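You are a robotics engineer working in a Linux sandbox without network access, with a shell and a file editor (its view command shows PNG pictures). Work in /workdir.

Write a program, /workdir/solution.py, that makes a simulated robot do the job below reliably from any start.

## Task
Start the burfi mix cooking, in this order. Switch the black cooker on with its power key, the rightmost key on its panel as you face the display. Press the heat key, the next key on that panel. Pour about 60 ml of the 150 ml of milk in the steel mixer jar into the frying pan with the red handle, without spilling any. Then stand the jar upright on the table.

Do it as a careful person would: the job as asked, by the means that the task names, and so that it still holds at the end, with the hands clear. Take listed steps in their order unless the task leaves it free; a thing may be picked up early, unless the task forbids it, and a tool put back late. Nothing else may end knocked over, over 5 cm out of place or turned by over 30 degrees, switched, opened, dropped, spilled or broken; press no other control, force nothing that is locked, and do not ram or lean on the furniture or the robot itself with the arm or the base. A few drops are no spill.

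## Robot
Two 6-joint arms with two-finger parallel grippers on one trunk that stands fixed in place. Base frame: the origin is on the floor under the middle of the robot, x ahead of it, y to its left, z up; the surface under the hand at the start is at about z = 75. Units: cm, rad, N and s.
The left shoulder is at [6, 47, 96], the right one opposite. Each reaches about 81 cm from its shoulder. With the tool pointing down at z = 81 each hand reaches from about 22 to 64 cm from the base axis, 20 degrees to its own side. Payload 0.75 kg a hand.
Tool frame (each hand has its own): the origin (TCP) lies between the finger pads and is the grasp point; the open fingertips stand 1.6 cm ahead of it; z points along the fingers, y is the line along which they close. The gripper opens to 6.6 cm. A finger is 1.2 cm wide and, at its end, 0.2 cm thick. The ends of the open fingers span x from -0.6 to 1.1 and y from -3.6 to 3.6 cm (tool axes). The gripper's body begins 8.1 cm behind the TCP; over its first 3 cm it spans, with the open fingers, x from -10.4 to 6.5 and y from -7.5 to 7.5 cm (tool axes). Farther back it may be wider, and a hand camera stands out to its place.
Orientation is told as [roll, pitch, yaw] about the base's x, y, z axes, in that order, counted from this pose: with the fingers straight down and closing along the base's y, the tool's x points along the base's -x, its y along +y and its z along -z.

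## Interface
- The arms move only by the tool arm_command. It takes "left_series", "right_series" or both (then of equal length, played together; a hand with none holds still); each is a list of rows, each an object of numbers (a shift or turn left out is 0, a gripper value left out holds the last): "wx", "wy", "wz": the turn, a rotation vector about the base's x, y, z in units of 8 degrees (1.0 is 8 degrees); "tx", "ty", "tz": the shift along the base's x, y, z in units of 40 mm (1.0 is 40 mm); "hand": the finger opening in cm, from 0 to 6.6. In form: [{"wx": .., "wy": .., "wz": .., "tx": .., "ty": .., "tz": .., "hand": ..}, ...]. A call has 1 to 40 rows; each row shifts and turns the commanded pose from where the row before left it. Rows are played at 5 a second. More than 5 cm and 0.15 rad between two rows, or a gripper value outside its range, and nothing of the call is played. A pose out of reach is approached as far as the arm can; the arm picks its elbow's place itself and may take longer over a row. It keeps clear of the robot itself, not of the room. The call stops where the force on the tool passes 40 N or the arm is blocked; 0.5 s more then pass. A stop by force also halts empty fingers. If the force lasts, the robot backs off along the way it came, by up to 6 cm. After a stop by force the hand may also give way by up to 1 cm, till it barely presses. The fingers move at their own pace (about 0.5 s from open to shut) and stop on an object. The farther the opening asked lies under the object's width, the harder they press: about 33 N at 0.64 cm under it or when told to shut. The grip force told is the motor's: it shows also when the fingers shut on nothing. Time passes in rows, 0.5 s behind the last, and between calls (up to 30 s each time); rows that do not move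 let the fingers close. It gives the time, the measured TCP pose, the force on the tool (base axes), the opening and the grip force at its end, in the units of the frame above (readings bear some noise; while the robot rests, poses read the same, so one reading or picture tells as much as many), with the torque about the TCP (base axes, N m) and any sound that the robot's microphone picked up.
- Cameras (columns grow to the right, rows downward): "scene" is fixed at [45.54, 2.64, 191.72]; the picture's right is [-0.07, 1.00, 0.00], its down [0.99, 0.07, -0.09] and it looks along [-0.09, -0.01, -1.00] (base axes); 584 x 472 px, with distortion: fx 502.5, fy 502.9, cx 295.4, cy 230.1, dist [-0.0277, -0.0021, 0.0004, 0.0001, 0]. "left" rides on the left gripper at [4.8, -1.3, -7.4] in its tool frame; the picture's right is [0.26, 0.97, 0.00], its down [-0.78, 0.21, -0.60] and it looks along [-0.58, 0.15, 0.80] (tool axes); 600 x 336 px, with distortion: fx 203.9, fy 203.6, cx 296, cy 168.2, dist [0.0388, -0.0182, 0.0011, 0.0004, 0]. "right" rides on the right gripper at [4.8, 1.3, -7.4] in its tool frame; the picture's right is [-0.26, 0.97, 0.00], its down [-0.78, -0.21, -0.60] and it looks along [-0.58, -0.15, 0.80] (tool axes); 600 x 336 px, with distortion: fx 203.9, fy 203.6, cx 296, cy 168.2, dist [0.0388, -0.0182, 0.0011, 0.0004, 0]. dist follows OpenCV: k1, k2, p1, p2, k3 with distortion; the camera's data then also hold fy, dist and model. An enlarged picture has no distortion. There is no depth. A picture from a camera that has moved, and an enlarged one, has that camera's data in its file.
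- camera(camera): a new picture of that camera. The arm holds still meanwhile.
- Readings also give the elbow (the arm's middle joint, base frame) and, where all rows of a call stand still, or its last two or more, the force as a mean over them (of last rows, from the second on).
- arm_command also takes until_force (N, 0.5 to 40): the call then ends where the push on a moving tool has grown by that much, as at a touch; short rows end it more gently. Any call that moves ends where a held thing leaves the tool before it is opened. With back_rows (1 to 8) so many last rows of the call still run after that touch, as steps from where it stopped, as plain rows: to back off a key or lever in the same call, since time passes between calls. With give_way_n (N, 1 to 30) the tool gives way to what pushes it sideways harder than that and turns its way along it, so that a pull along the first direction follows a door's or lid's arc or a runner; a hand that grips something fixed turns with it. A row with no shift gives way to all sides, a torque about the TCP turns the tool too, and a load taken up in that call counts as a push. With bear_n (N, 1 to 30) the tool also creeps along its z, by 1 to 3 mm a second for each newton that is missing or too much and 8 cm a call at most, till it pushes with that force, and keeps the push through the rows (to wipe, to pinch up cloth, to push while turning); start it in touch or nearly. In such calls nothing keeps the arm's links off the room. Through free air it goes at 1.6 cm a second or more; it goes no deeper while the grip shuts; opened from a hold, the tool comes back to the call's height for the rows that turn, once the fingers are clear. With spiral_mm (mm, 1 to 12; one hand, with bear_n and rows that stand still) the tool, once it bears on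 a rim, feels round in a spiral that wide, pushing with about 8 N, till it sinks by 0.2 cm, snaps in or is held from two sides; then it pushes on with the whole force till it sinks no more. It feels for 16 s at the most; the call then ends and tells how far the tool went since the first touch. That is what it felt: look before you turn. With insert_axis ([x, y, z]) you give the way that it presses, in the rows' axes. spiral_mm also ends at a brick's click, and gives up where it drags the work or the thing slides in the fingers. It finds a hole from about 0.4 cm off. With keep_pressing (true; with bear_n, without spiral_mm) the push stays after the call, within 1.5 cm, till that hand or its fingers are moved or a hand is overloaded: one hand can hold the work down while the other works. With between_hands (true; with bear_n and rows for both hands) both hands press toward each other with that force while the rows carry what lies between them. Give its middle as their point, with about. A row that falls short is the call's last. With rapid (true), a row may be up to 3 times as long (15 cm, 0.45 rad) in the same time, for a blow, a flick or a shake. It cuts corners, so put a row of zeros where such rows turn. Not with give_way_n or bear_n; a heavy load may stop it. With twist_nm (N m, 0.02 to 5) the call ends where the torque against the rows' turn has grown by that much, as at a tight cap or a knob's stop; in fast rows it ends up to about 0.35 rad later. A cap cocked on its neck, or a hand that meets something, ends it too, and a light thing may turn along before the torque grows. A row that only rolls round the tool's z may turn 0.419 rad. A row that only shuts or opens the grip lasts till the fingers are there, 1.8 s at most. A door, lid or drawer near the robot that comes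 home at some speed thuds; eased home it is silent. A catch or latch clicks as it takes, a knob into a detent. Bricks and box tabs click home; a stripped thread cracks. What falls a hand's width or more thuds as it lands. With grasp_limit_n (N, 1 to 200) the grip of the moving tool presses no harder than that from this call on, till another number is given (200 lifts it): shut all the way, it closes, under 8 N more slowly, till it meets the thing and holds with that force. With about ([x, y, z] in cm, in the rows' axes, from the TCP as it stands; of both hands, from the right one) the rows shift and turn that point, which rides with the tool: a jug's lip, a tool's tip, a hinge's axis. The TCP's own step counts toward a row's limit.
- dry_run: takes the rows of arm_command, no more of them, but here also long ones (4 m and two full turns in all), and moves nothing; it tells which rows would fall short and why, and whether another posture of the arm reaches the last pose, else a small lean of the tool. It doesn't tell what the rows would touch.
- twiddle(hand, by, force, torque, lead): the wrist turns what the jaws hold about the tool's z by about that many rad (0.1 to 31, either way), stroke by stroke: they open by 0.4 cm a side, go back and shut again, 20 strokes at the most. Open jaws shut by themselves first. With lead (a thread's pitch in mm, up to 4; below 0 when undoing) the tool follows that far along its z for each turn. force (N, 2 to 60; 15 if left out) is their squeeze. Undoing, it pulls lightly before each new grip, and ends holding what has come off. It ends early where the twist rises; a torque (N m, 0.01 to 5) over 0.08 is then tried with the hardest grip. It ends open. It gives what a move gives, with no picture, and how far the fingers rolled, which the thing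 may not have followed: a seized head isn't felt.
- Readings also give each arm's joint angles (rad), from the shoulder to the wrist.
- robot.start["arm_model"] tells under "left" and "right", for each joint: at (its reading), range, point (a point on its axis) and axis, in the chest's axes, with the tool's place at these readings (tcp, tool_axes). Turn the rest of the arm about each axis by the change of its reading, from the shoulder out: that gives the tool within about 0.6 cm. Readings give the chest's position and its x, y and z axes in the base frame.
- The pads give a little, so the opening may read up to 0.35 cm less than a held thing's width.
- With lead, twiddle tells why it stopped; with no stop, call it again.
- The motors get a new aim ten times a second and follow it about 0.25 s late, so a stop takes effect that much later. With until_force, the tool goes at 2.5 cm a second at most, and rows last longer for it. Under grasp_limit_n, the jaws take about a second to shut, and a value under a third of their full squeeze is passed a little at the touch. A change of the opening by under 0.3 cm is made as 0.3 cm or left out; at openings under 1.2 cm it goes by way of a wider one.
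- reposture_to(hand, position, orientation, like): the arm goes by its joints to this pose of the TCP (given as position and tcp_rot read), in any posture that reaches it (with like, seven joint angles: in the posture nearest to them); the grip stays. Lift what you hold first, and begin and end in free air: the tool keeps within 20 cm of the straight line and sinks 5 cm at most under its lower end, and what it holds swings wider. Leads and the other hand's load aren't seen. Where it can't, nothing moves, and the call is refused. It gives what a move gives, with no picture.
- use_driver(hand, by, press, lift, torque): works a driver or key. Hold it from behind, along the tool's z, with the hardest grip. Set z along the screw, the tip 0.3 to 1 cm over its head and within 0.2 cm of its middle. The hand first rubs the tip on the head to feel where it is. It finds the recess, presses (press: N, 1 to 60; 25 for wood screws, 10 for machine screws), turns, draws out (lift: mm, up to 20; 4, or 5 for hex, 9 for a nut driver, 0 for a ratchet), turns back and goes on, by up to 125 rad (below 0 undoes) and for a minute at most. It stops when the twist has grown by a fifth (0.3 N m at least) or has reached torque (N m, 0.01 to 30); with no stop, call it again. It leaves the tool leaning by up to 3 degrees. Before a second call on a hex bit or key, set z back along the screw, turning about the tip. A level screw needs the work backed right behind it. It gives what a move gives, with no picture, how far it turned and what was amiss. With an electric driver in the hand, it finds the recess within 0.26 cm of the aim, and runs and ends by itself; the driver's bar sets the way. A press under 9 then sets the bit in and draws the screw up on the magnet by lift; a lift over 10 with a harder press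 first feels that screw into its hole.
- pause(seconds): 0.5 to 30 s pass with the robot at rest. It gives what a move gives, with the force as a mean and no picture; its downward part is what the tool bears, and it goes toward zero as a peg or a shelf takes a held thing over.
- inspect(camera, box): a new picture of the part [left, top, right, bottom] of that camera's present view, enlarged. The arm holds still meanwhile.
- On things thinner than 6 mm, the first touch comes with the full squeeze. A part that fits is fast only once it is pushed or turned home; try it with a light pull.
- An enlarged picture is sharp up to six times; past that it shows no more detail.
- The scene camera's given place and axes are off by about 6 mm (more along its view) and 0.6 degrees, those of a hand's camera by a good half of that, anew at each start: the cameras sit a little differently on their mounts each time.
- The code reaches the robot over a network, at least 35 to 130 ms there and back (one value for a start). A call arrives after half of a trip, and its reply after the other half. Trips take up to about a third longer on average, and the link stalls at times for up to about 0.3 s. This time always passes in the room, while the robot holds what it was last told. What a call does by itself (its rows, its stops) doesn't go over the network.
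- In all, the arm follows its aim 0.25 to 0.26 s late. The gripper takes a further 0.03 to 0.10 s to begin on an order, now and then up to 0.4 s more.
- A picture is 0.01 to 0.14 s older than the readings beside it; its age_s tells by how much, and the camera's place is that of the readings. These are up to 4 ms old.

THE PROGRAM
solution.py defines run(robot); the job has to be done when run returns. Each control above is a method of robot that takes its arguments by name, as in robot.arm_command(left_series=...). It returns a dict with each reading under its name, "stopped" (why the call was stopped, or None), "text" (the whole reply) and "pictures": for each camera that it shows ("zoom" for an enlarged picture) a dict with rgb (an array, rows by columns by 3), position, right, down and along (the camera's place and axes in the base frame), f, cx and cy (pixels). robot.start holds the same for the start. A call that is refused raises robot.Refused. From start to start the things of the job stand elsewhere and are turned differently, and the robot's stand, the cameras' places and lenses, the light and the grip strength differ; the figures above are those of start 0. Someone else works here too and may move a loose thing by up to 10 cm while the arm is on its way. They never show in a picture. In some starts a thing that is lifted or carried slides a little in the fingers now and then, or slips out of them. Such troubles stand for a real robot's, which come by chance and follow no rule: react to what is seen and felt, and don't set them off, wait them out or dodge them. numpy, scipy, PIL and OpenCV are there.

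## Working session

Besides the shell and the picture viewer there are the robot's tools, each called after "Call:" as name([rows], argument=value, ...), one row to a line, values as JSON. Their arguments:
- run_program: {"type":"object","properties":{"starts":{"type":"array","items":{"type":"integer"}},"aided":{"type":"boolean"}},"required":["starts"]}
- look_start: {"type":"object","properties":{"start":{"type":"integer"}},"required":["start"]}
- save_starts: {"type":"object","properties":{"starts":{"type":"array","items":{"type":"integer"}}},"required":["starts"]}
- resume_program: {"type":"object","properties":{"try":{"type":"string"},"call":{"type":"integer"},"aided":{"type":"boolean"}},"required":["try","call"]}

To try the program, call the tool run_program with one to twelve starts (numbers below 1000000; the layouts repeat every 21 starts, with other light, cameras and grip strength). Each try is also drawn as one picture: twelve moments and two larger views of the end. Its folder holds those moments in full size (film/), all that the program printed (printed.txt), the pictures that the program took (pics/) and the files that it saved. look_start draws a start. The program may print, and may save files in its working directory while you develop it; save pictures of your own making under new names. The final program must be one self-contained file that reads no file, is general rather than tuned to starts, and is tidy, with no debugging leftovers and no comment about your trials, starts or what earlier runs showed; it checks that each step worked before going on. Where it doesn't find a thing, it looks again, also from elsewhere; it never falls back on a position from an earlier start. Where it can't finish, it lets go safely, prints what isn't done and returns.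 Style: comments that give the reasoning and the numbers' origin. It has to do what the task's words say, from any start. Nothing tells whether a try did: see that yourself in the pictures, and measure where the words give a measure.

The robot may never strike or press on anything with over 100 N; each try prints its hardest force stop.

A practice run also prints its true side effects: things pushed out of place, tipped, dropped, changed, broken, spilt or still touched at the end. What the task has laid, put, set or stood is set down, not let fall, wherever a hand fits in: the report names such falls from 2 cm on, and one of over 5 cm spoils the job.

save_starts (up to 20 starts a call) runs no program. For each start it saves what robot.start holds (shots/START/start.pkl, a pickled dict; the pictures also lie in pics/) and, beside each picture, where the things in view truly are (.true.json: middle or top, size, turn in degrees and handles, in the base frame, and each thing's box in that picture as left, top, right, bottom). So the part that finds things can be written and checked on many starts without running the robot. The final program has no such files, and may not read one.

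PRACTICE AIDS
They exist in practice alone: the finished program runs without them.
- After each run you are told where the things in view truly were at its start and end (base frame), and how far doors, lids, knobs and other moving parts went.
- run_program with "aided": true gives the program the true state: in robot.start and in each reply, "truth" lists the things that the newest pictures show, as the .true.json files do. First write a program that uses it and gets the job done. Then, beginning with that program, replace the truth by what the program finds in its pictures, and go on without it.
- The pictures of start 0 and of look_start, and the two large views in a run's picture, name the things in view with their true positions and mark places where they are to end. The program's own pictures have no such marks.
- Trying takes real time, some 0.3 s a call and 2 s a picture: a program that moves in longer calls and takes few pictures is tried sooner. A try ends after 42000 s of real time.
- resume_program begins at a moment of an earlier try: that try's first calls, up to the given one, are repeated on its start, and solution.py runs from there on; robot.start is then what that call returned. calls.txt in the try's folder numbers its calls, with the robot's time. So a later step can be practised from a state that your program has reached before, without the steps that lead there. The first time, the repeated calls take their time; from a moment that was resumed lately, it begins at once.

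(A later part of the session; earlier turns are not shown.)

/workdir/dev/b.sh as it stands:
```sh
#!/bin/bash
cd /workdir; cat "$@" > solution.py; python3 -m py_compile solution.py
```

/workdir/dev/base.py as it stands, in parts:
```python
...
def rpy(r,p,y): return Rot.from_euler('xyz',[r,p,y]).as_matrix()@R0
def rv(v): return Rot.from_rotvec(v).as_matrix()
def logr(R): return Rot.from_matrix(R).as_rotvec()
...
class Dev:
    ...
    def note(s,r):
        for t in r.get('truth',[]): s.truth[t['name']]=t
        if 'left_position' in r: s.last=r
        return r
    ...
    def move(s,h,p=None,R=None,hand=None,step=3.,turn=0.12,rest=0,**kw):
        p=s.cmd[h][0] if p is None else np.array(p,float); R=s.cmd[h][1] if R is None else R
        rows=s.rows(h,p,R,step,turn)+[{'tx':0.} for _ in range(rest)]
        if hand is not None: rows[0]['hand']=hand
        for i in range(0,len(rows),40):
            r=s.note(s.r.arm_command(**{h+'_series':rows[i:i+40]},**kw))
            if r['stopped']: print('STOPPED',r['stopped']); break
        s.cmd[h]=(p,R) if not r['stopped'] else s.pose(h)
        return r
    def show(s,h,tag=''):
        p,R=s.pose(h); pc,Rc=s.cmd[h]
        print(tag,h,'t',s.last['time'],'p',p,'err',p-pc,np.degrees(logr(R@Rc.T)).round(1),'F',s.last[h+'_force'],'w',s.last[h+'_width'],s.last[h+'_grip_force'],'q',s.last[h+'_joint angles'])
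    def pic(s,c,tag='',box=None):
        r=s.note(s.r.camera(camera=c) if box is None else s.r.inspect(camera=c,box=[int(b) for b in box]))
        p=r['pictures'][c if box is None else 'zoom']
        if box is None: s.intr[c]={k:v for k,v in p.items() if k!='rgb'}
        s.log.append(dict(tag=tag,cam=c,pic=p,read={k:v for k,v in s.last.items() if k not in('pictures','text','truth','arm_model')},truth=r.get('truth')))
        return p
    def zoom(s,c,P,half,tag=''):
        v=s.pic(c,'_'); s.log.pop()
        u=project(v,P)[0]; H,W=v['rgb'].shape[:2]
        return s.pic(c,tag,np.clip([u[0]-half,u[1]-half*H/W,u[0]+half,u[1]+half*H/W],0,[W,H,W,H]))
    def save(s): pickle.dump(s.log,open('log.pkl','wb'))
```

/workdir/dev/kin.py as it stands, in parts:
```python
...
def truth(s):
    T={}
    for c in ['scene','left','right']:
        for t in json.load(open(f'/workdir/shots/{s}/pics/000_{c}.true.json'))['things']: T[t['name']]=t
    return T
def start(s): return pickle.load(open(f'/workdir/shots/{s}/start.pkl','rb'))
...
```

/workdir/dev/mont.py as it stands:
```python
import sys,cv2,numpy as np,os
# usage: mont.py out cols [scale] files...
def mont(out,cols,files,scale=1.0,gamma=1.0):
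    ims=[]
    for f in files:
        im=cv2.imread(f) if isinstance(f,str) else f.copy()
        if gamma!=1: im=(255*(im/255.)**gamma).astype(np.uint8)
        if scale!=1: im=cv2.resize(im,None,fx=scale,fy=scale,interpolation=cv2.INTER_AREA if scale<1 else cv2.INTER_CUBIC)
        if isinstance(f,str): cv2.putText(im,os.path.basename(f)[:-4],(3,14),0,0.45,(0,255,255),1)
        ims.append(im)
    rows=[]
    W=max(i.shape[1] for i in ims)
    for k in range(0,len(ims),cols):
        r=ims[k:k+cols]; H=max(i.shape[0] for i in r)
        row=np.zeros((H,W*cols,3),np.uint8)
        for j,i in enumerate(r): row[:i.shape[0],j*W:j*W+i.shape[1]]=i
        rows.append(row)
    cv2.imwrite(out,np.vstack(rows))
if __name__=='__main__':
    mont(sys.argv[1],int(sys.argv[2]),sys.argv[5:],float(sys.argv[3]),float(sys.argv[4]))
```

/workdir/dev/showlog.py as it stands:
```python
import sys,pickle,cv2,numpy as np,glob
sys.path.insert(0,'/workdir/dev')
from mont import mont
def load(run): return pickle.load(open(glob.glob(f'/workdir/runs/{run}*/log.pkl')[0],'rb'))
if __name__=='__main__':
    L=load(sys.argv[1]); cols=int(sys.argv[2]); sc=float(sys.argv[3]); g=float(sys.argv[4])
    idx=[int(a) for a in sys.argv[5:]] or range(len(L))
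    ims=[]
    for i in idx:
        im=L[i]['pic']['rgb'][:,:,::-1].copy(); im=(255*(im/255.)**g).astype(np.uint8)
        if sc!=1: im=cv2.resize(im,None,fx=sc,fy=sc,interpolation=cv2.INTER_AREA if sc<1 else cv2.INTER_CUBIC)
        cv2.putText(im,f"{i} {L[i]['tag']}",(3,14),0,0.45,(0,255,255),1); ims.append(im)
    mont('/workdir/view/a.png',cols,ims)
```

View /workdir/view/a.png

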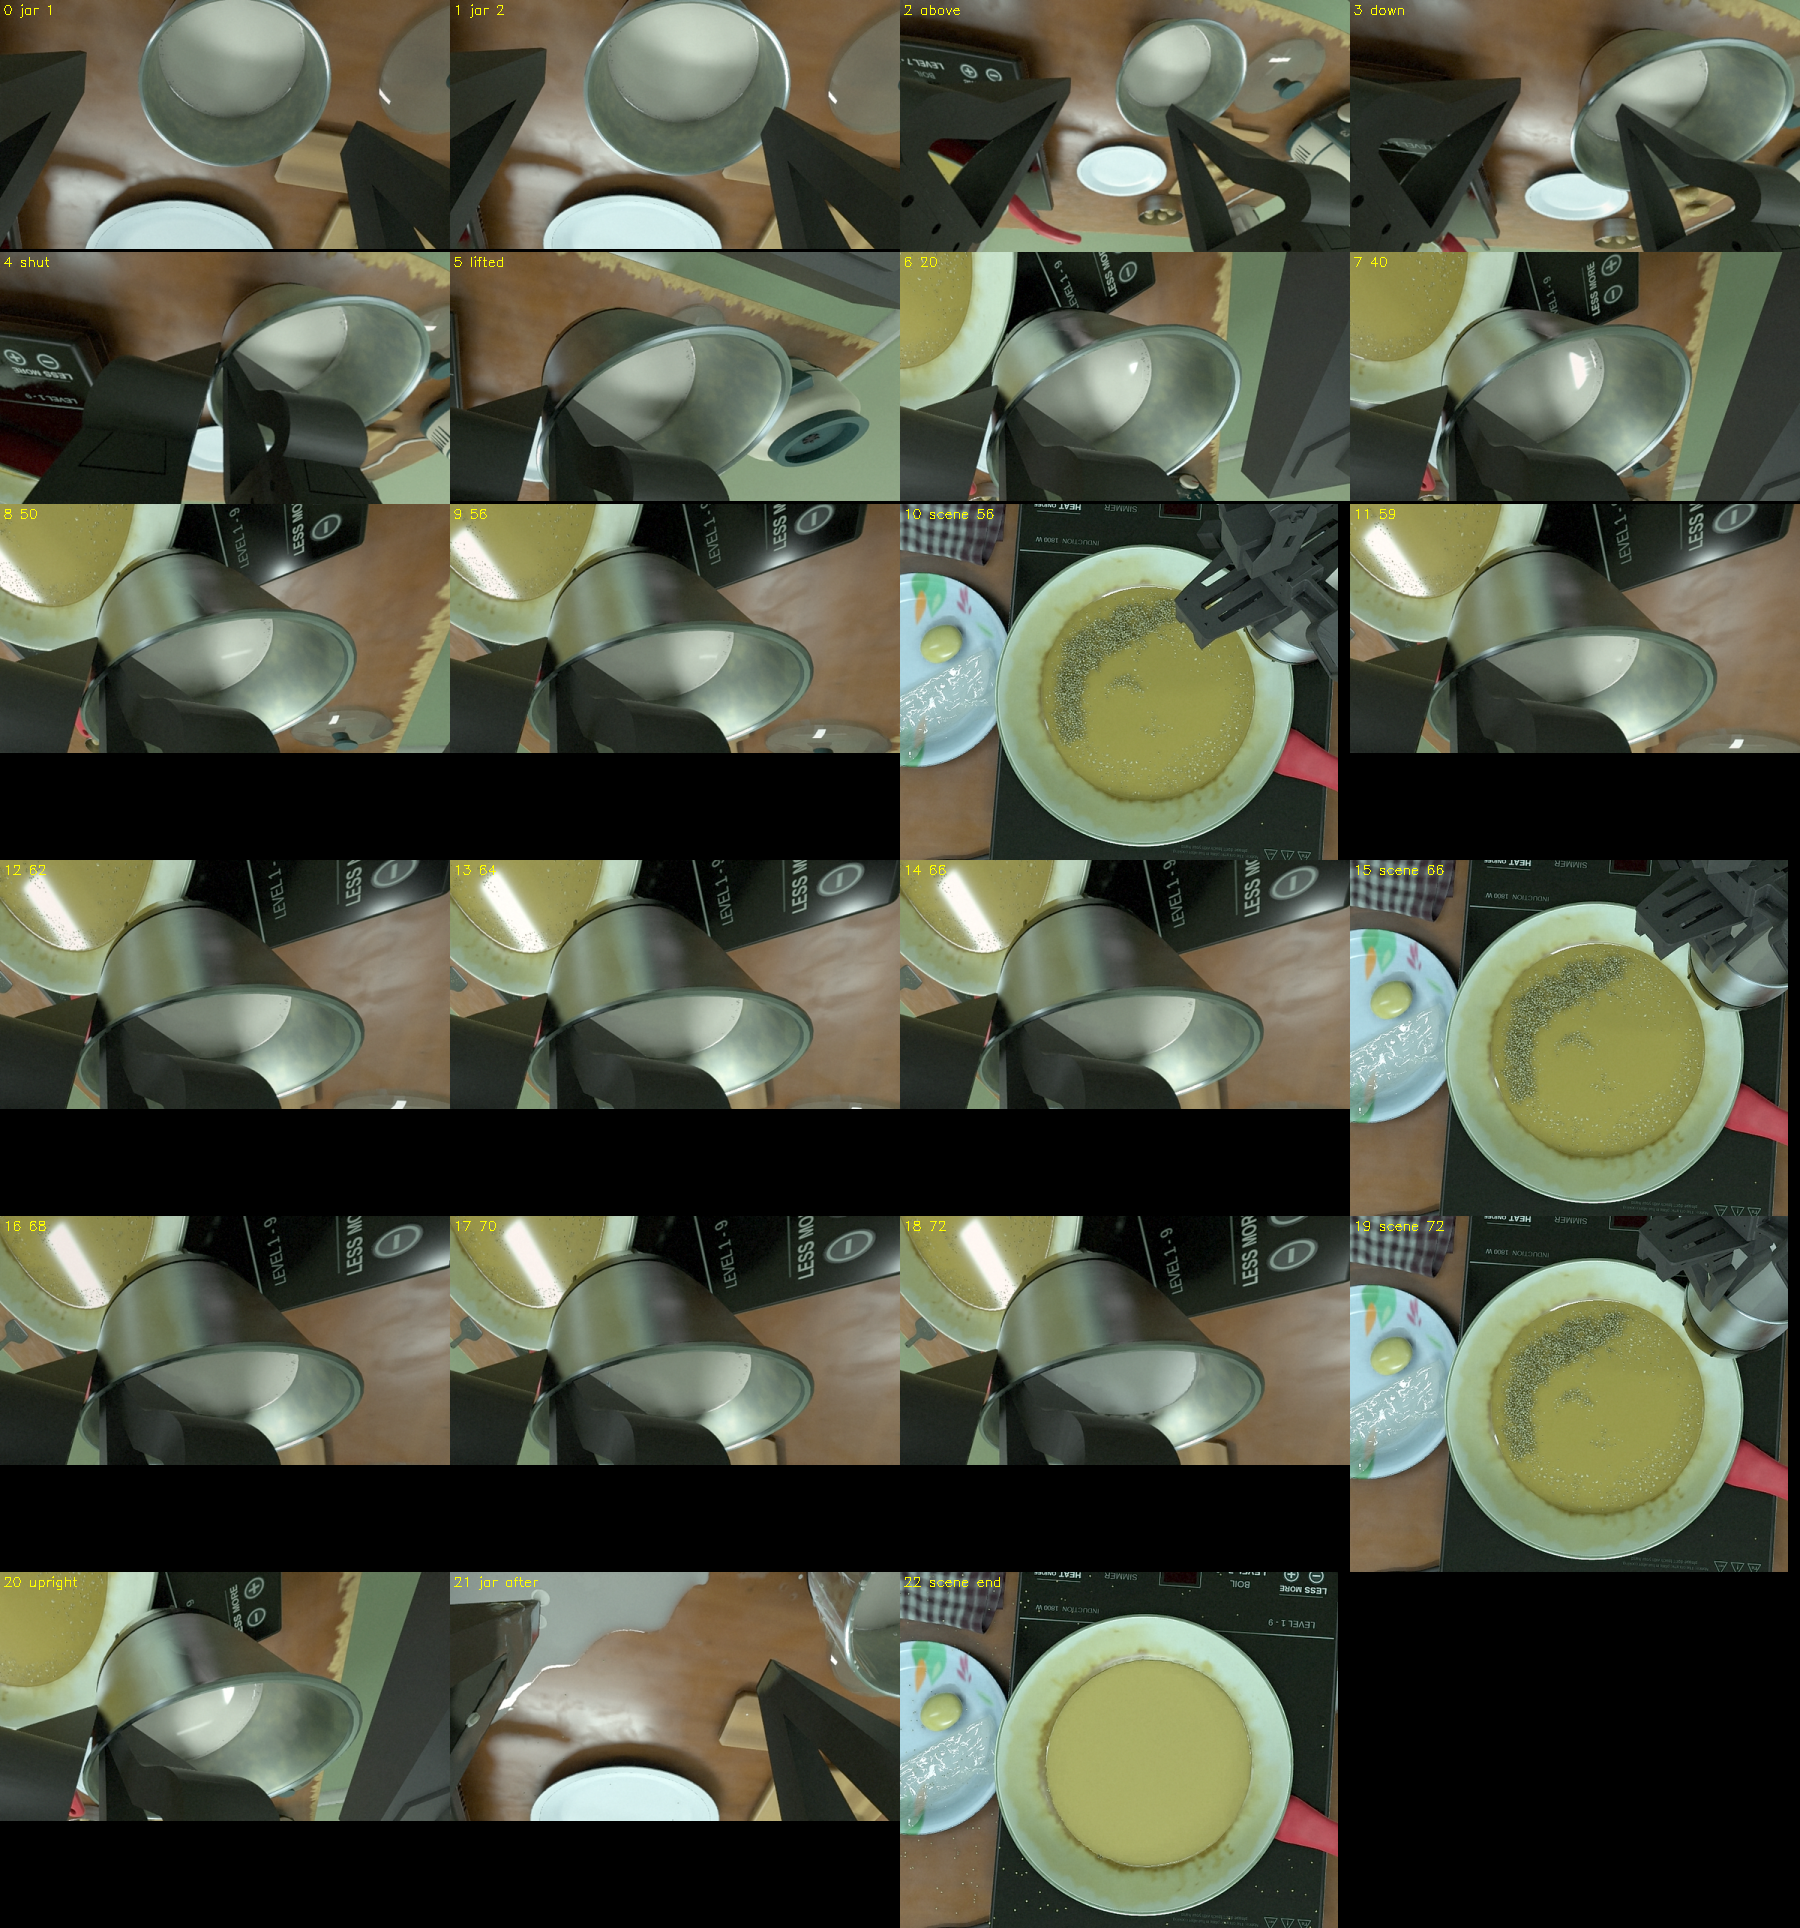

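```bash
cd /workdir
python3 - <<'E'
import re
s=open('/workdir/dev/base.py').read()
s=s.replace("""            if r['stopped']: print('STOPPED',r['stopped']); break
""","""            if r['stopped']: print('STOPPED',r['stopped']); break
            if 'out of reach' in r['text'] or np.linalg.norm(s.pose(h)[0]-p)>3 and i+40>=len(rows):
                print('SHORT',[l for l in r['text'].split('\\n') if not l.startswith(('left_','right_','chest'))]); s.save(); raise SystemExit
""")
s=s.replace("    def save(s)","""    def extra(s,r): return [l for l in r['text'].split('\\n') if not l.startswith(('left_','right_','time','chest','left joints','right joints'))]
    def save(s)""")
open('/workdir/dev/base.py','w').write(s)
E
cat > dev/e3.py <<'E'
def run(robot):
    d=Dev(robot)
    try: go(d)
    except SystemExit: pass
    d.save()
def go(d):
    jar=np.array(d.truth['mixer jar']['centre'])
    t=d.truth['frying pan']; y=np.radians(t['yaw'])
    pan=np.r_[t['centre'][:2],0]+rv([0,0,y])@[-5.75,-1.05,0]
    d.move('right',[33,-22,100],rv([0.5,0,0])@rpy(0,0,1.4))
    top=jar+[0,0,5.1]
    d.move('left',top+[-6,-2,13],rpy(0,0,0),rest=2); d.zoom('left',top,110,'jar 1')
    d.move('left',top+[0,4.9,4],rpy(0,0,0),rest=2); d.pic('left','above')
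    d.move('left',top+[0,4.9,-2.3],rpy(0,0,0),hand=5,step=1,rest=2); d.show('left')
    d.move('left',hand=0,rest=4); d.show('left','shut'); d.pic('left','shut',[0,0,330,230])
    d.move('left',d.cmd['left'][0]+[0,0,18],step=1.,rest=3); d.show('left','lifted'); d.pic('left','lifted',[0,0,330,230]); print(d.truth['mixer jar'])
    b=np.radians(25); u=np.array([-np.sin(b),-np.cos(b),0]); LIP=np.array([0,-4.9,-1.5])+4.9*u
    m=np.radians(170)
    def pose(th,lip):
        Ru=rpy(0,0,0); w=Ru@u; Ru=rv([0,0,m-np.arctan2(w[1],w[0])])@Ru
        R=rv(np.radians(th)*np.array([-np.sin(m),np.cos(m),0]))@Ru
        return lip-R@LIP,R
    L=lambda z,back=2: np.r_[pan[:2]+back*np.array([-.7,.7]),z]
    p,R=pose(20,L(100,12)); d.move('left',p,R,step=1.5,turn=0.07); d.show('left','over')
    for th,z,back in ((30,98,5),(38,96,2),(43,95,2),(47,94,2),(50,94,2),(53,93,2),(56,93,2),(59,92,2),(62,92,2),(65,92,2)):
        p,R=pose(th,L(z,back)); r=d.move('left',p,R,step=0.7,turn=0.02,rest=3); 
        if th in(53,59): d.zoom('right',L(90),70,f'side {th}')
        r=d.move('left',rest=12); d.show('left',str(th))
        d.pic('left',f'{th}',[0,0,330,230]); j=d.truth['mixer jar'];print('   ',j['centre'],j.get('tilt'),d.extra(r))
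    d.zoom('scene',np.r_[pan[:2],88],90,f'scene {th}')
    for th,z,back in ((45,95,2),(30,98,5),(0,102,16)):
        p,R=pose(th,L(z,back)); d.move('left',p,R,step=1,turn=0.04,rest=8); d.pic('left',f'back {th}',[0,0,330,230])
    d.move('left',top+[0,4.9,16],rpy(0,0,0),step=1.5,turn=0.07)
    d.move('left',top+[0,4.9,0.5],step=1.,rest=2); d.show('left')
    for k in range(10):
        r=d.move('left',d.cmd['left'][0]-[0,0,0.4],rest=2); d.show('left','lower')
        if r['left_force'][2]>14: break
    d.move('left',hand=4,rest=3)
    d.move('left',top+[0,4.9,6],step=1.5)
    d.move('left',top+[-6,-2,13],rpy(0,0,0),hand=6.6,rest=2); d.zoom('left',top,110,'jar after')
    d.zoom('scene',np.r_[pan[:2],88],90,'scene end')
E
dev/b.sh dev/base.py dev/e3.py
```

```text
(no output)
```

Call:
run_program(starts=[1], aided=true)

```text
start 1: the program ran to its end; ended at 40 s after 19 calls; force stops 0; side effects: mixer jar tipped; mixer jar is still touched; picture: runs/006_start1/film.png
truly, at the start (base frame, cm): power key middle [31.4, -12.5, 81.1], slid to -0.0 (shut 0.0, open 0.0); heat key middle [31.4, -10.2, 81.1], slid to -0.0 (shut 0.0, open 0.0); mixer jar middle [24.8, 26.7, 80.1], turned 72.0 degrees; frying pan middle [44.5, -1.3, 85.4], turned -72.0 degrees; minus key middle [31.4, 12.5, 81.1], slid to -0.0 (shut 0.0, open 0.0); plus key middle [31.4, 10.2, 81.1], slid to -0.0 (shut 0.0, open 0.0); induction cooker middle [48.2, 0.0, 78.1], turned 90.0 degrees; checked towel middle [30.5, -29.2, 75.4], its own corners [[36.2, -39.8, 75.1], [35.9, -17.4, 75.1], [24.0, -19.0, 76.3], [24.4, -40.9, 75.7]], 34% lying open; ghee lump middle [46.2, -22.2, 76.3]; flowered plate middle [48.7, -24.1, 76.0], turned 90.0 degrees; polythene sheet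 middle [52.3, -21.7, 76.4], its own corners [[58.5, -25.9, 77.1], [51.3, -14.4, 77.6], [51.4, -15.7, 77.7], [56.8, -25.8, 79.7]], 44% lying open; white plate middle [54.9, 30.5, 76.0], turned 90.0 degrees; wooden paddle middle [38.2, 46.2, 75.5], turned 90.0 degrees; mixer jar lid middle [27.8, 47.5, 76.9], turned 90.0 degrees
truly, at the end (base frame, cm): power key middle [31.4, -12.5, 81.1], slid to -0.0 (shut 0.0, open 0.0); heat key middle [31.4, -10.2, 81.1], slid to -0.0 (shut 0.0, open 0.0); mixer jar middle [47.4, 4.8, 90.9], turned -71.0 degrees; frying pan middle [44.5, -1.3, 85.4], turned -72.0 degrees; grinding rotor middle [48.1, 4.6, 90.1], turned to 0.4 degrees (shut 0.0, open 360.0); induction cooker middle [48.2, 0.0, 78.1], turned 90.0 degrees; plus key middle [31.4, 10.2, 81.1], slid to -0.0 (shut 0.0, open 0.0); minus key middle [31.4, 12.5, 81.1], slid to -0.0 (shut 0.0, open 0.0); checked towel middle [30.5, -29.2, 75.4], its own corners [[36.2, -39.8, 75.1], [35.9, -17.4, 75.1], [24.0, -19.0, 76.3], [24.4, -40.9, 75.7]], 34% lying open; ghee lump middle [46.2, -22.2, 76.3]; flowered plate middle [48.7, -24.1, 76.0], turned 90.0 degrees; polythene sheet middle [52.3, -21.7, 76.4], its own corners [[58.5, -25.9, 77.1], [51.3, -14.4, 77.6], [51.4, -15.7, 77.7], [56.8, -25.8, 79.7]], 44% lying open; white plate middle [54.9, 30.5, 76.0], turned 90.0 degrees; steel tumbler middle [30.5, -51.0, 80.0], turned 90.0 degrees; peanut bowl middle [49.0, -45.5, 77.1], turned 90.0 degrees; ghee jar lid middle [29.5, -61.5, 84.4], turned -110.0 degrees
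truly, parts that move: power key slides from 0 (shut) to 0 (open) mm: -0 at the start, -0 to -0 on the way, -0 at the end; heat key slides from 0 (shut) to 0 (open) mm: -0 at the start, -0 to -0 on the way, -0 at the end; minus key slides from 0 (shut) to 0 (open) mm: -0 at the start, -0 to -0 on the way, -0 at the end; plus key slides from 0 (shut) to 0 (open) mm: -0 at the start, -0 to -0 on the way, -0 at the end; speed knob turns from 0 (shut) to 120 (open) degrees: 0 at the start, 0 to 0 on the way, 0 at the end; grinding rotor turns from 0 (shut) to 360 (open) degrees: 0.3 at the start, 0.3 to 0.4 on the way, 0.4 at the end
 left t 10.5 p [24.74 31.69 83.68] err [-0.06  0.09  0.78] [-0.6 -0.7 -0. ] F [2.5, -0.7, 7.4] w 4.99 0.1 q [0.684, -0.058, 0.0, 2.484, 0.002, 0.7, 0.684]
shut left t 12.8 p [24.64 31.62 83.63] err [-0.16  0.02  0.73] [-0.8 -0.6  0.1] F [4.4, -4.5, 12.0] w 0.36 33.7 q [0.686, -0.058, 0.0, 2.485, 0.007, 0.696, 0.682]
lifted left t 17.8 p [ 24.5   31.82 100.45] err [-0.3   0.22 -0.45] [ 0.9  1.1 -0.1] F [1.2, -1.8, -12.2] w 0.36 33.0 q [0.688, -0.361, 0.0, 2.124, 0.002, 1.403, 0.684]
{'name': 'mixer jar', 'centre': [23.3, 26.8, 96.8], 'size': [10.1, 10.1, 10.2], 'yaw': 62.0, 'tilt': 3, 'foot_top_z': [91.4, 102.3]}
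over left t 25.2 p [ 41.81   8.73 101.31] err [-0.304  0.139 -0.475] [ 1.2  2.1 -0. ] F [-13.2, 16.0, -11.1] w 0.36 32.9 q [0.901, 0.429, 0.0, 1.157, -0.222, 1.335, -1.257]
30 left t 31.8 p [ 46.31   4.1  100.69] err [-0.26   0.33  -0.681] [1.4 2.7 0.1] F [-12.1, 17.0, -7.3] w 0.36 33.0 q [0.927, 0.613, 0.0, 0.913, -0.344, 1.286, -1.216]
    [44.8, 6.7, 95.2] 29 []
38 left t 37.8 p [ 47.96   1.94 100.  ] err [-0.163  0.174 -0.569] [1.1 2.5 0. ] F [-2.5, 3.9, -0.5] w 0.36 32.9 q [0.956, 0.653, 0.0, 0.915, -0.471, 1.159, -1.131]
    [47.3, 4.6, 94.2] 37 []
SHORT ['time: 40.3', "left joints allow a turn about the tool's z of: [1.92, -4.014]"]
```

```bash
cd /workdir; cat runs/006_start1/calls.txt | tail -8; python3 dev/showlog.py 006 3 1 0.7; ls runs/006_start1/film; cat > dev/e4.py <<'E'
def run(robot):
    print(robot.start['text'])
    print(robot.pause(seconds=2)['text'])
E
dev/b.sh dev/base.py dev/e4.py
```

```text
12 25.2 s arm_command
13 28.4 s arm_command
14 31.8 s arm_command
15 31.9 s inspect
16 34.6 s arm_command
17 37.8 s arm_command
18 38.0 s inspect
19 40.3 s arm_command
00_0s.png
01_5s.png
02_5s.png
03_10s.png
04_18s.png
05_18s.png
06_25s.png
07_25s.png
08_32s.png
09_38s.png
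10_38s.png
11_40s.png
```

View /workdir/view/a.png

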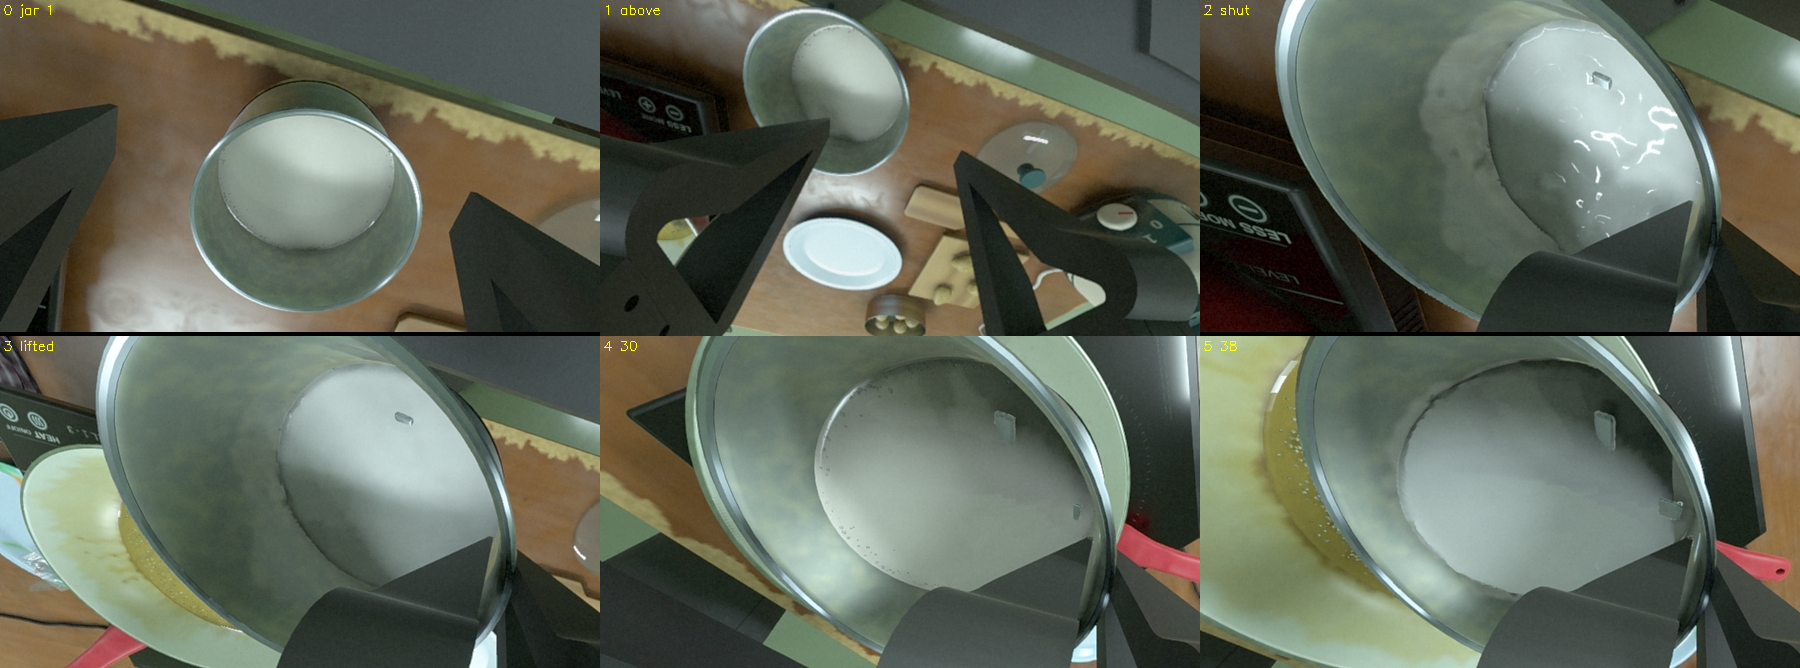

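Call:
resume_program(try="006_start1", call=19, aided=true)

```text
start 1: the program ran to its end; ended at 43 s after 1 calls; force stops 0; side effects: mixer jar tipped; mixer jar is still touched; picture: runs/007_start1/film.png
truly, at the start (base frame, cm): power key middle [31.4, -12.5, 81.1], slid to -0.0 (shut 0.0, open 0.0); heat key middle [31.4, -10.2, 81.1], slid to -0.0 (shut 0.0, open 0.0); mixer jar middle [24.8, 26.7, 80.1], turned 72.0 degrees; frying pan middle [44.5, -1.3, 85.4], turned -72.0 degrees; minus key middle [31.4, 12.5, 81.1], slid to -0.0 (shut 0.0, open 0.0); plus key middle [31.4, 10.2, 81.1], slid to -0.0 (shut 0.0, open 0.0); induction cooker middle [48.2, 0.0, 78.1], turned 90.0 degrees; checked towel middle [30.5, -29.2, 75.4], its own corners [[36.2, -39.8, 75.1], [35.9, -17.4, 75.1], [24.0, -19.0, 76.3], [24.4, -40.9, 75.7]], 34% lying open; ghee lump middle [46.2, -22.2, 76.3]; flowered plate middle [48.7, -24.1, 76.0], turned 90.0 degrees; polythene sheet middle [52.3, -21.7, 76.4], its own corners [[58.5, -25.9, 77.1], [51.3, -14.4, 77.6], [51.4, -15.7, 77.7], [56.8, -25.8, 79.7]], 44% lying open; white plate middle [54.9, 30.5, 76.0], turned 90.0 degrees; wooden paddle middle [38.2, 46.2, 75.5], turned 90.0 degrees; mixer jar lid middle [27.8, 47.5, 76.9], turned 90.0 degrees
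truly, at the end (base frame, cm): power key middle [31.4, -12.5, 81.1], slid to -0.0 (shut 0.0, open 0.0); heat key middle [31.4, -10.2, 81.1], slid to -0.0 (shut 0.0, open 0.0); mixer jar middle [47.4, 4.8, 91.0], turned -71.0 degrees; frying pan middle [44.5, -1.3, 85.4], turned -72.0 degrees; induction cooker middle [48.2, 0.0, 78.1], turned 90.0 degrees; plus key middle [31.4, 10.2, 81.1], slid to -0.0 (shut 0.0, open 0.0); minus key middle [31.4, 12.5, 81.1], slid to -0.0 (shut 0.0, open 0.0); checked towel middle [30.5, -29.2, 75.4], its own corners [[36.2, -39.8, 75.1], [35.9, -17.4, 75.1], [24.0, -19.0, 76.3], [24.4, -40.9, 75.7]], 34% lying open; ghee lump middle [46.2, -22.2, 76.3]; flowered plate middle [48.7, -24.1, 76.0], turned 90.0 degrees; polythene sheet middle [52.3, -21.7, 76.4], its own corners [[58.5, -25.9, 77.1], [51.3, -14.4, 77.6], [51.4, -15.7, 77.7], [56.8, -25.8, 79.7]], 44% lying open; white plate middle [54.9, 30.5, 76.0], turned 90.0 degrees; steel tumbler middle [30.5, -51.0, 80.0], turned 90.0 degrees; peanut bowl middle [49.0, -45.5, 77.1], turned 90.0 degrees; ghee jar lid middle [29.5, -61.5, 84.4], turned -110.0 degrees
truly, parts that move: power key slides from 0 (shut) to 0 (open) mm: -0 at the start, -0 to -0 on the way, -0 at the end; heat key slides from 0 (shut) to 0 (open) mm: -0 at the start, -0 to -0 on the way, -0 at the end; minus key slides from 0 (shut) to 0 (open) mm: -0 at the start, -0 to -0 on the way, -0 at the end; plus key slides from 0 (shut) to 0 (open) mm: -0 at the start, -0 to -0 on the way, -0 at the end; speed knob turns from 0 (shut) to 120 (open) degrees: 0 at the start, 0 to 0 on the way, 0 at the end
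time: 40.3
left_position: [47.65, 1.87, 96.82]
left_tcp_rot: [0.604, 0.305, -2.101]
left_force: [16.2, -24.2, -2.8]
left_mean force: [16.89, -25.22, -3.15]
left_moment: [0.2, 0.25, 0.23]
left_width: 0.36
left_grip_force: 33.3
left_joint angles: [0.979, 0.648, 0.0, 1.051, -0.574, 1.045, -1.026]
left_elbow: [18.79, 28.0, 116.29]
right_position: [32.97, -21.93, 99.99]
right_tcp_rot: [0.127, -0.485, 1.368]
right_force: [9.4, 7.0, 1.1]
right_mean force: [9.22, 6.73, 1.5]
right_moment: [-0.06, -0.2, -0.09]
right_width: 6.6
right_grip_force: 0.1
right_joint angles: [0.511, -0.098, 0.0, 1.97, 0.508, 1.096, -1.087]
right_elbow: [8.59, -45.5, 126.39]
left joints allow a turn about the tool's z of: [1.92, -4.014]
chest position: [0.0, -0.02, 95.99]
chest axes: [[1.0, 0.0, -0.0001], [0.0, 1.0, 0.0], [0.0001, 0.0, 1.0]]
time: 42.9
left_position: [47.65, 1.88, 96.82]
left_tcp_rot: [0.604, 0.305, -2.101]
left_force: [15.9, -24.8, -3.0]
left_mean force: [16.96, -24.9, -3.26]
left_moment: [0.21, 0.25, 0.21]
left_width: 0.34
left_grip_force: 32.8
left_joint angles: [0.979, 0.648, 0.0, 1.051, -0.574, 1.045, -1.026]
left_elbow: [18.79, 28.0, 116.29]
right_position: [32.97, -21.93, 99.99]
right_tcp_rot: [0.127, -0.485, 1.368]
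right_force: [8.7, 7.7, 0.5]
right_mean force: [9.65, 7.05, 1.28]
right_moment: [-0.02, -0.22, -0.08]
right_width: 6.6
right_grip_force: 0.1
right_joint angles: [0.511, -0.098, 0.0, 1.97, 0.508, 1.096, -1.087]
right_elbow: [8.59, -45.5, 126.39]
chest position: [0.0, -0.02, 95.99]
chest axes: [[1.0, 0.0, -0.0001], [0.0, 1.0, 0.0], [0.0001, 0.0, 1.0]]
```

```bash
cd /workdir
python3 - <<'E'
s=open('/workdir/dev/base.py').read()
s=s.replace("    def show(s,h,tag=''):","""    def glide(s,h,p=None,R=None,speed=10.,turn=0.4,pivot=(0,0,0),rest=0,nmin=3,**kw):
        p0,Ra=s.cmd[h]; p=p0 if p is None else np.array(p,float); R=Ra if R is None else R
        a=p0+Ra@pivot; b=p+R@pivot; w=logr(R@Ra.T)
        n=int(min(40-rest,max(nmin,np.ceil(5*1.57*max(np.linalg.norm(b-a)/speed,np.linalg.norm(w)/turn)))))
        rows=[]; pp,RR=p0,Ra
        for i in range(1,n+1):
            t=.5-.5*np.cos(np.pi*i/n); Ri=rv(w*t)@Ra; pi=a+(b-a)*t-Ri@pivot
            x=(pi-pp)/4; y=logr(Ri@RR.T)/np.radians(8); pp,RR=pi,Ri
            rows.append(dict(zip(('tx','ty','tz','wx','wy','wz'),map(float,np.r_[x,y]))))
        r=s.note(s.r.arm_command(**{h+'_series':rows+[{'tx':0.}]*rest},**kw))
        s.cmd[h]=(p,R) if not r['stopped'] else s.pose(h)
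        if r['stopped']: print('STOPPED',r['stopped'])
        if 'out of reach' in r['text'] or np.linalg.norm(s.pose(h)[0]-s.cmd[h][0])>6:
            print('SHORT',s.extra(r)); s.show(h); raise SystemExit
        return r
    def to(s,h,p,R,n=2,**kw):
        for k in range(n):
            pm,Rm=s.pose(h); pc,Rc=s.cmd[h]
            if k and np.linalg.norm(p-pm)<.4 and np.linalg.norm(logr(R@Rm.T))<.015: break
            r=s.glide(h,pc+p-pm,R@Rm.T@Rc,**kw)
        return r
    def show(s,h,tag=''):""")
open('/workdir/dev/base.py','w').write(s)
E
cat > dev/e3.py <<'E'
def run(robot):
    d=Dev(robot)
    try: go(d)
    except SystemExit: pass
    d.save()
BOX=[0,0,330,230]
def go(d):
    jar=np.array(d.truth['mixer jar']['centre'])
    t=d.truth['frying pan']; y=np.radians(t['yaw'])
    pan=np.r_[t['centre'][:2],0]+rv([0,0,y])@[-5.75,-1.05,0]
    d.move('right',[pan[0]-9,pan[1]-22,98],rv([0.6,0,0])@rpy(0,0,1.3))
    top=jar+[0,0,5.1]
    d.move('left',top+[-6,0,13],rpy(0,0,0),rest=2); d.zoom('left',top,90,'jar 1')
    d.move('left',top+[-3.5,0,6],rpy(0,0,0),rest=2); d.zoom('left',top,150,'jar 2')
    d.move('left',top+[0,4.9,4],rpy(0,0,0),rest=2)
    d.move('left',top+[0,4.9,-2.3],rpy(0,0,0),hand=5,step=1,rest=2); d.show('left'); d.pic('left','down',BOX)
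    d.note(d.r.arm_command(left_series=[{'hand':float(w)} for w in np.arange(4.6,1.1,-.35)]+[{'hand':0.}]+[{'tx':0.}]*10))
    d.show('left','shut'); d.pic('left','shut',BOX)
    d.glide('left',d.cmd['left'][0]+[0,0,18],rest=10); d.show('left','lifted'); d.pic('left','lifted',BOX); print(d.truth['mixer jar'])
    b=np.radians(25); u=np.array([-np.sin(b),-np.cos(b),0]); LIP=np.array([0,-4.9,-1.5])+4.9*u
    m=np.radians(170); ax=np.array([-np.sin(m),np.cos(m),0])
    def pose(th,lip):
        Ru=rpy(0,0,0); w=Ru@u; Ru=rv([0,0,m-np.arctan2(w[1],w[0])])@Ru
        R=rv(np.radians(th)*ax)@Ru
        return lip-R@LIP,R
    L=lambda z,back=2: np.r_[pan[:2]+back*np.array([-.7,.7]),z]
    p,R=pose(20,L(100,12)); d.glide('left',p,R); d.show('left','over')
    p,R=pose(30,L(98,6)); d.to('left',p,R,speed=5,turn=.15); d.show('left','30')
    p,R=pose(38,L(93.5,4)); d.to('left',p,R,n=3,speed=4,turn=.1,rest=10); d.show('left','38'); d.pic('left','38',BOX)
    W=np.array([0,0,-20.])
    for th in range(41,70,3):
        p,R=d.cmd['left']; R2=rv(np.radians(3)*ax)@R
        r=d.glide('left',p+R@W-R2@W,R2,pivot=W,nmin=8,rest=0)
        if th in(53,59,62): d.zoom('right',d.pose('left')[0]+d.pose('left')[1]@LIP-[0,0,3],70,f'side {th}')
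        r=d.move('left',rest=15); d.show('left',str(th))
        d.pic('left',f'{th}',BOX); j=d.truth['mixer jar'];print('   ',j['centre'],j.get('tilt'),'read tilt',np.degrees(np.arccos(-d.pose('left')[1][2,2])).round(1),d.extra(r))
    d.zoom('scene',np.r_[pan[:2],88],90,f'scene {th}')
    for th,z,back in ((45,96,2),(25,99,8),(0,102,18)):
        p,R=pose(th,L(z,back)); d.to('left',p,R,speed=5,turn=.15,rest=10,n=1); d.pic('left',f'back {th}',BOX)
    d.glide('left',top+[0,4.9,16],rpy(0,0,0))
    d.glide('left',top+[0,4.9,0.5],rest=2); d.show('left')
    for k in range(10):
        r=d.move('left',d.cmd['left'][0]-[0,0,0.4],rest=2); d.show('left','lower')
        if r['left_force'][2]>14: break
    d.note(d.r.arm_command(left_series=[{'hand':float(w)} for w in np.arange(1.2,4,.4)]))
    d.move('left',top+[0,4.9,6],step=1.5)
    d.move('left',top+[-6,0,13],rpy(0,0,0),hand=6.6,rest=2); d.zoom('left',top,90,'jar after 1')
    d.move('left',top+[-3.5,0,6],rpy(0,0,0),rest=2); d.zoom('left',top,150,'jar after 2')
    d.zoom('scene',np.r_[pan[:2],88],90,'scene end')
E
dev/b.sh dev/base.py dev/e3.py
```

```text
(no output)
```

Call:
run_program(starts=[1], aided=true)

```text
start 1: the program ran to its end; ended at 157 s after 82 calls; force stops 0; side effects: spilled 5 ml, and the words allow no drop; picture: runs/008_start1/film.png
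truly, at the start (base frame, cm): power key middle [31.4, -12.5, 81.1], slid to -0.0 (shut 0.0, open 0.0); heat key middle [31.4, -10.2, 81.1], slid to -0.0 (shut 0.0, open 0.0); mixer jar middle [24.8, 26.7, 80.1], turned 72.0 degrees; frying pan middle [44.5, -1.3, 85.4], turned -72.0 degrees; minus key middle [31.4, 12.5, 81.1], slid to -0.0 (shut 0.0, open 0.0); plus key middle [31.4, 10.2, 81.1], slid to -0.0 (shut 0.0, open 0.0); induction cooker middle [48.2, 0.0, 78.1], turned 90.0 degrees; checked towel middle [30.5, -29.2, 75.4], its own corners [[36.2, -39.8, 75.1], [35.9, -17.4, 75.1], [24.0, -19.0, 76.3], [24.4, -40.9, 75.7]], 34% lying open; ghee lump middle [46.2, -22.2, 76.3]; flowered plate middle [48.7, -24.1, 76.0], turned 90.0 degrees; polythene sheet middle [52.3, -21.7, 76.4], its own corners [[58.5, -25.9, 77.1], [51.3, -14.4, 77.6], [51.4, -15.7, 77.7], [56.8, -25.8, 79.7]], 44% lying open; white plate middle [54.9, 30.5, 76.0], turned 90.0 degrees; wooden paddle middle [38.2, 46.2, 75.5], turned 90.0 degrees; mixer jar lid middle [27.8, 47.5, 76.9], turned 90.0 degrees
truly, at the end (base frame, cm): power key middle [31.5, -12.5, 81.1], slid to -0.0 (shut 0.0, open 0.0); heat key middle [31.5, -10.2, 81.1], slid to -0.0 (shut 0.0, open 0.0); mixer jar middle [24.5, 27.0, 80.1], turned 64.0 degrees; frying pan middle [44.5, -1.3, 85.4], turned -72.0 degrees; grinding rotor middle [24.5, 27.0, 79.0], turned to 0.4 degrees (shut 0.0, open 360.0); minus key middle [31.5, 12.5, 81.1], slid to -0.0 (shut 0.0, open 0.0); plus key middle [31.5, 10.2, 81.1], slid to -0.0 (shut 0.0, open 0.0); checked towel middle [30.5, -29.2, 75.4], its own corners [[36.2, -39.8, 75.1], [35.9, -17.4, 75.1], [24.0, -19.0, 76.3], [24.4, -40.9, 75.7]], 34% lying open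; ghee lump middle [46.2, -22.2, 76.3]; mixer jar lid middle [27.8, 47.5, 76.9], turned 90.0 degrees; flowered plate middle [48.7, -24.1, 76.0], turned 90.0 degrees; polythene sheet middle [52.3, -21.8, 76.4], its own corners [[58.5, -26.0, 77.0], [51.2, -14.4, 77.7], [51.5, -15.8, 78.0], [56.8, -25.9, 79.6]], 44% lying open; wooden paddle middle [38.2, 46.2, 75.5], turned 90.0 degrees; induction cooker middle [48.2, 0.0, 78.1], turned 90.0 degrees; speed knob middle [28.4, 57.7, 80.0], turned to 0.0 degrees (shut 0.0, open 120.0); steel tumbler middle [30.5, -51.0, 80.0], turned 90.0 degrees
truly, parts that move: power key slides from 0 (shut) to 0 (open) mm: -0 at the start, -0 to -0 on the way, -0 at the end; heat key slides from 0 (shut) to 0 (open) mm: -0 at the start, -0 to -0 on the way, -0 at the end; minus key slides from 0 (shut) to 0 (open) mm: -0 at the start, -0 to -0 on the way, -0 at the end; plus key slides from 0 (shut) to 0 (open) mm: -0 at the start, -0 to -0 on the way, -0 at the end; speed knob turns from 0 (shut) to 120 (open) degrees: 0 at the start, 0 to 0 on the way, 0 at the end; grinding rotor turns from 0 (shut) to 360 (open) degrees: -0 at the start, -0 to 0.4 on the way, 0.4 at the end
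52.9 []
56 left t 78.4 p [ 50.89   2.43 102.4 ] err [-0.032  0.29  -1.303] [1.5 2.8 0.3] F [-5.7, 7.3, -3.0] w 0.36 32.9 q [0.97, 0.557, 0.0, 1.175, -0.913, 0.846, -0.785]
    [52.5, 5.4, 96.3] 58 read tilt 56.1 []
59 left t 85.0 p [ 51.37   2.32 103.19] err [-0.059  0.269 -1.425] [1.4 3.1 0.5] F [-5.6, 6.5, -3.4] w 0.36 33.0 q [0.97, 0.557, 0.0, 1.175, -0.972, 0.829, -0.744]
    [53.3, 5.3, 97.1] 60 read tilt 58.7 []
62 left t 91.5 p [ 51.92   2.17 104.16] err [ 0.032  0.2   -1.393] [1.1 2.9 0.4] F [-0.6, 0.8, -1.9] w 0.36 33.2 q [0.97, 0.557, 0.0, 1.175, -1.045, 0.812, -0.689]
    [54.2, 5.2, 98.1] 63 read tilt 62.0 []
65 left t 97.8 p [ 52.32   2.14 104.97] err [ 0.022  0.242 -1.543] [1.5 3.2 0.5] F [-10.1, 14.2, -5.4] w 0.34 33.0 q [0.97, 0.557, 0.0, 1.175, -1.107, 0.803, -0.653]
    [54.9, 5.2, 99.0] 66 read tilt 64.7 []
68 left t 104.1 p [ 52.76   1.95 106.02] err [ 0.103  0.116 -1.475] [1.5 2.9 0.2] F [-1.5, 0.0, -1.6] w 0.34 32.3 q [0.97, 0.557, 0.0, 1.175, -1.187, 0.789, -0.6]
    [55.7, 5.1, 100.1] 69 read tilt 67.9 []
 left t 137.8 p [24.79 31.93 86.3 ] err [-0.01  0.33  0.6 ] [-0.4 -0.5 -0.1] F [1.2, -1.0, 2.8] w 0.34 33.3 q [0.675, -0.14, 0.0, 2.45, 0.002, 0.819, 0.672]
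lower left t 139.0 p [24.79 31.94 85.96] err [-0.01  0.34  0.66] [-0.4 -0.5 -0.1] F [0.5, -0.2, 5.6] w 0.34 33.0 q [0.675, -0.129, 0.0, 2.456, 0.002, 0.805, 0.672]
lower left t 140.2 p [24.76 31.96 85.49] err [-0.04  0.36  0.59] [-0.4 -0.5 -0.1] F [1.9, -0.3, 5.1] w 0.34 33.3 q [0.675, -0.117, 0.0, 2.464, 0.002, 0.784, 0.672]
lower left t 141.5 p [24.71 31.97 85.07] err [-0.09  0.37  0.57] [-0.4 -0.4 -0.1] F [0.7, 0.8, 3.8] w 0.34 32.9 q [0.675, -0.103, 0.0, 2.47, 0.002, 0.768, 0.672]
lower left t 142.8 p [24.73 31.97 84.71] err [-0.07  0.37  0.61] [-0.5 -0.5 -0. ] F [1.4, -0.7, 5.4] w 0.34 32.4 q [0.675, -0.093, 0.0, 2.475, 0.002, 0.749, 0.672]
lower left t 144.1 p [24.78 31.95 84.29] err [-0.02  0.35  0.59] [-0.4 -0.4 -0. ] F [2.7, 0.2, 4.6] w 0.34 33.0 q [0.675, -0.079, 0.0, 2.477, 0.003, 0.735, 0.672]
lower left t 145.4 p [24.79 31.93 83.94] err [-0.01  0.33  0.64] [-0.5 -0.5 -0. ] F [2.1, -0.6, 3.8] w 0.34 33.1 q [0.674, -0.068, 0.0, 2.482, 0.003, 0.716, 0.67]
lower left t 146.7 p [24.87 31.86 83.69] err [0.07 0.26 0.79] [-0.7 -0.7 -0.1] F [1.5, 0.4, 9.1] w 0.34 33.1 q [0.674, -0.059, 0.0, 2.485, 0.003, 0.7, 0.67]
lower left t 147.9 p [24.97 31.79 83.51] err [0.17 0.19 1.01] [-0.9 -0.9 -0. ] F [0.4, 3.2, 19.8] w 0.34 32.9 q [0.674, -0.052, 0.0, 2.485, 0.005, 0.688, 0.668]
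```

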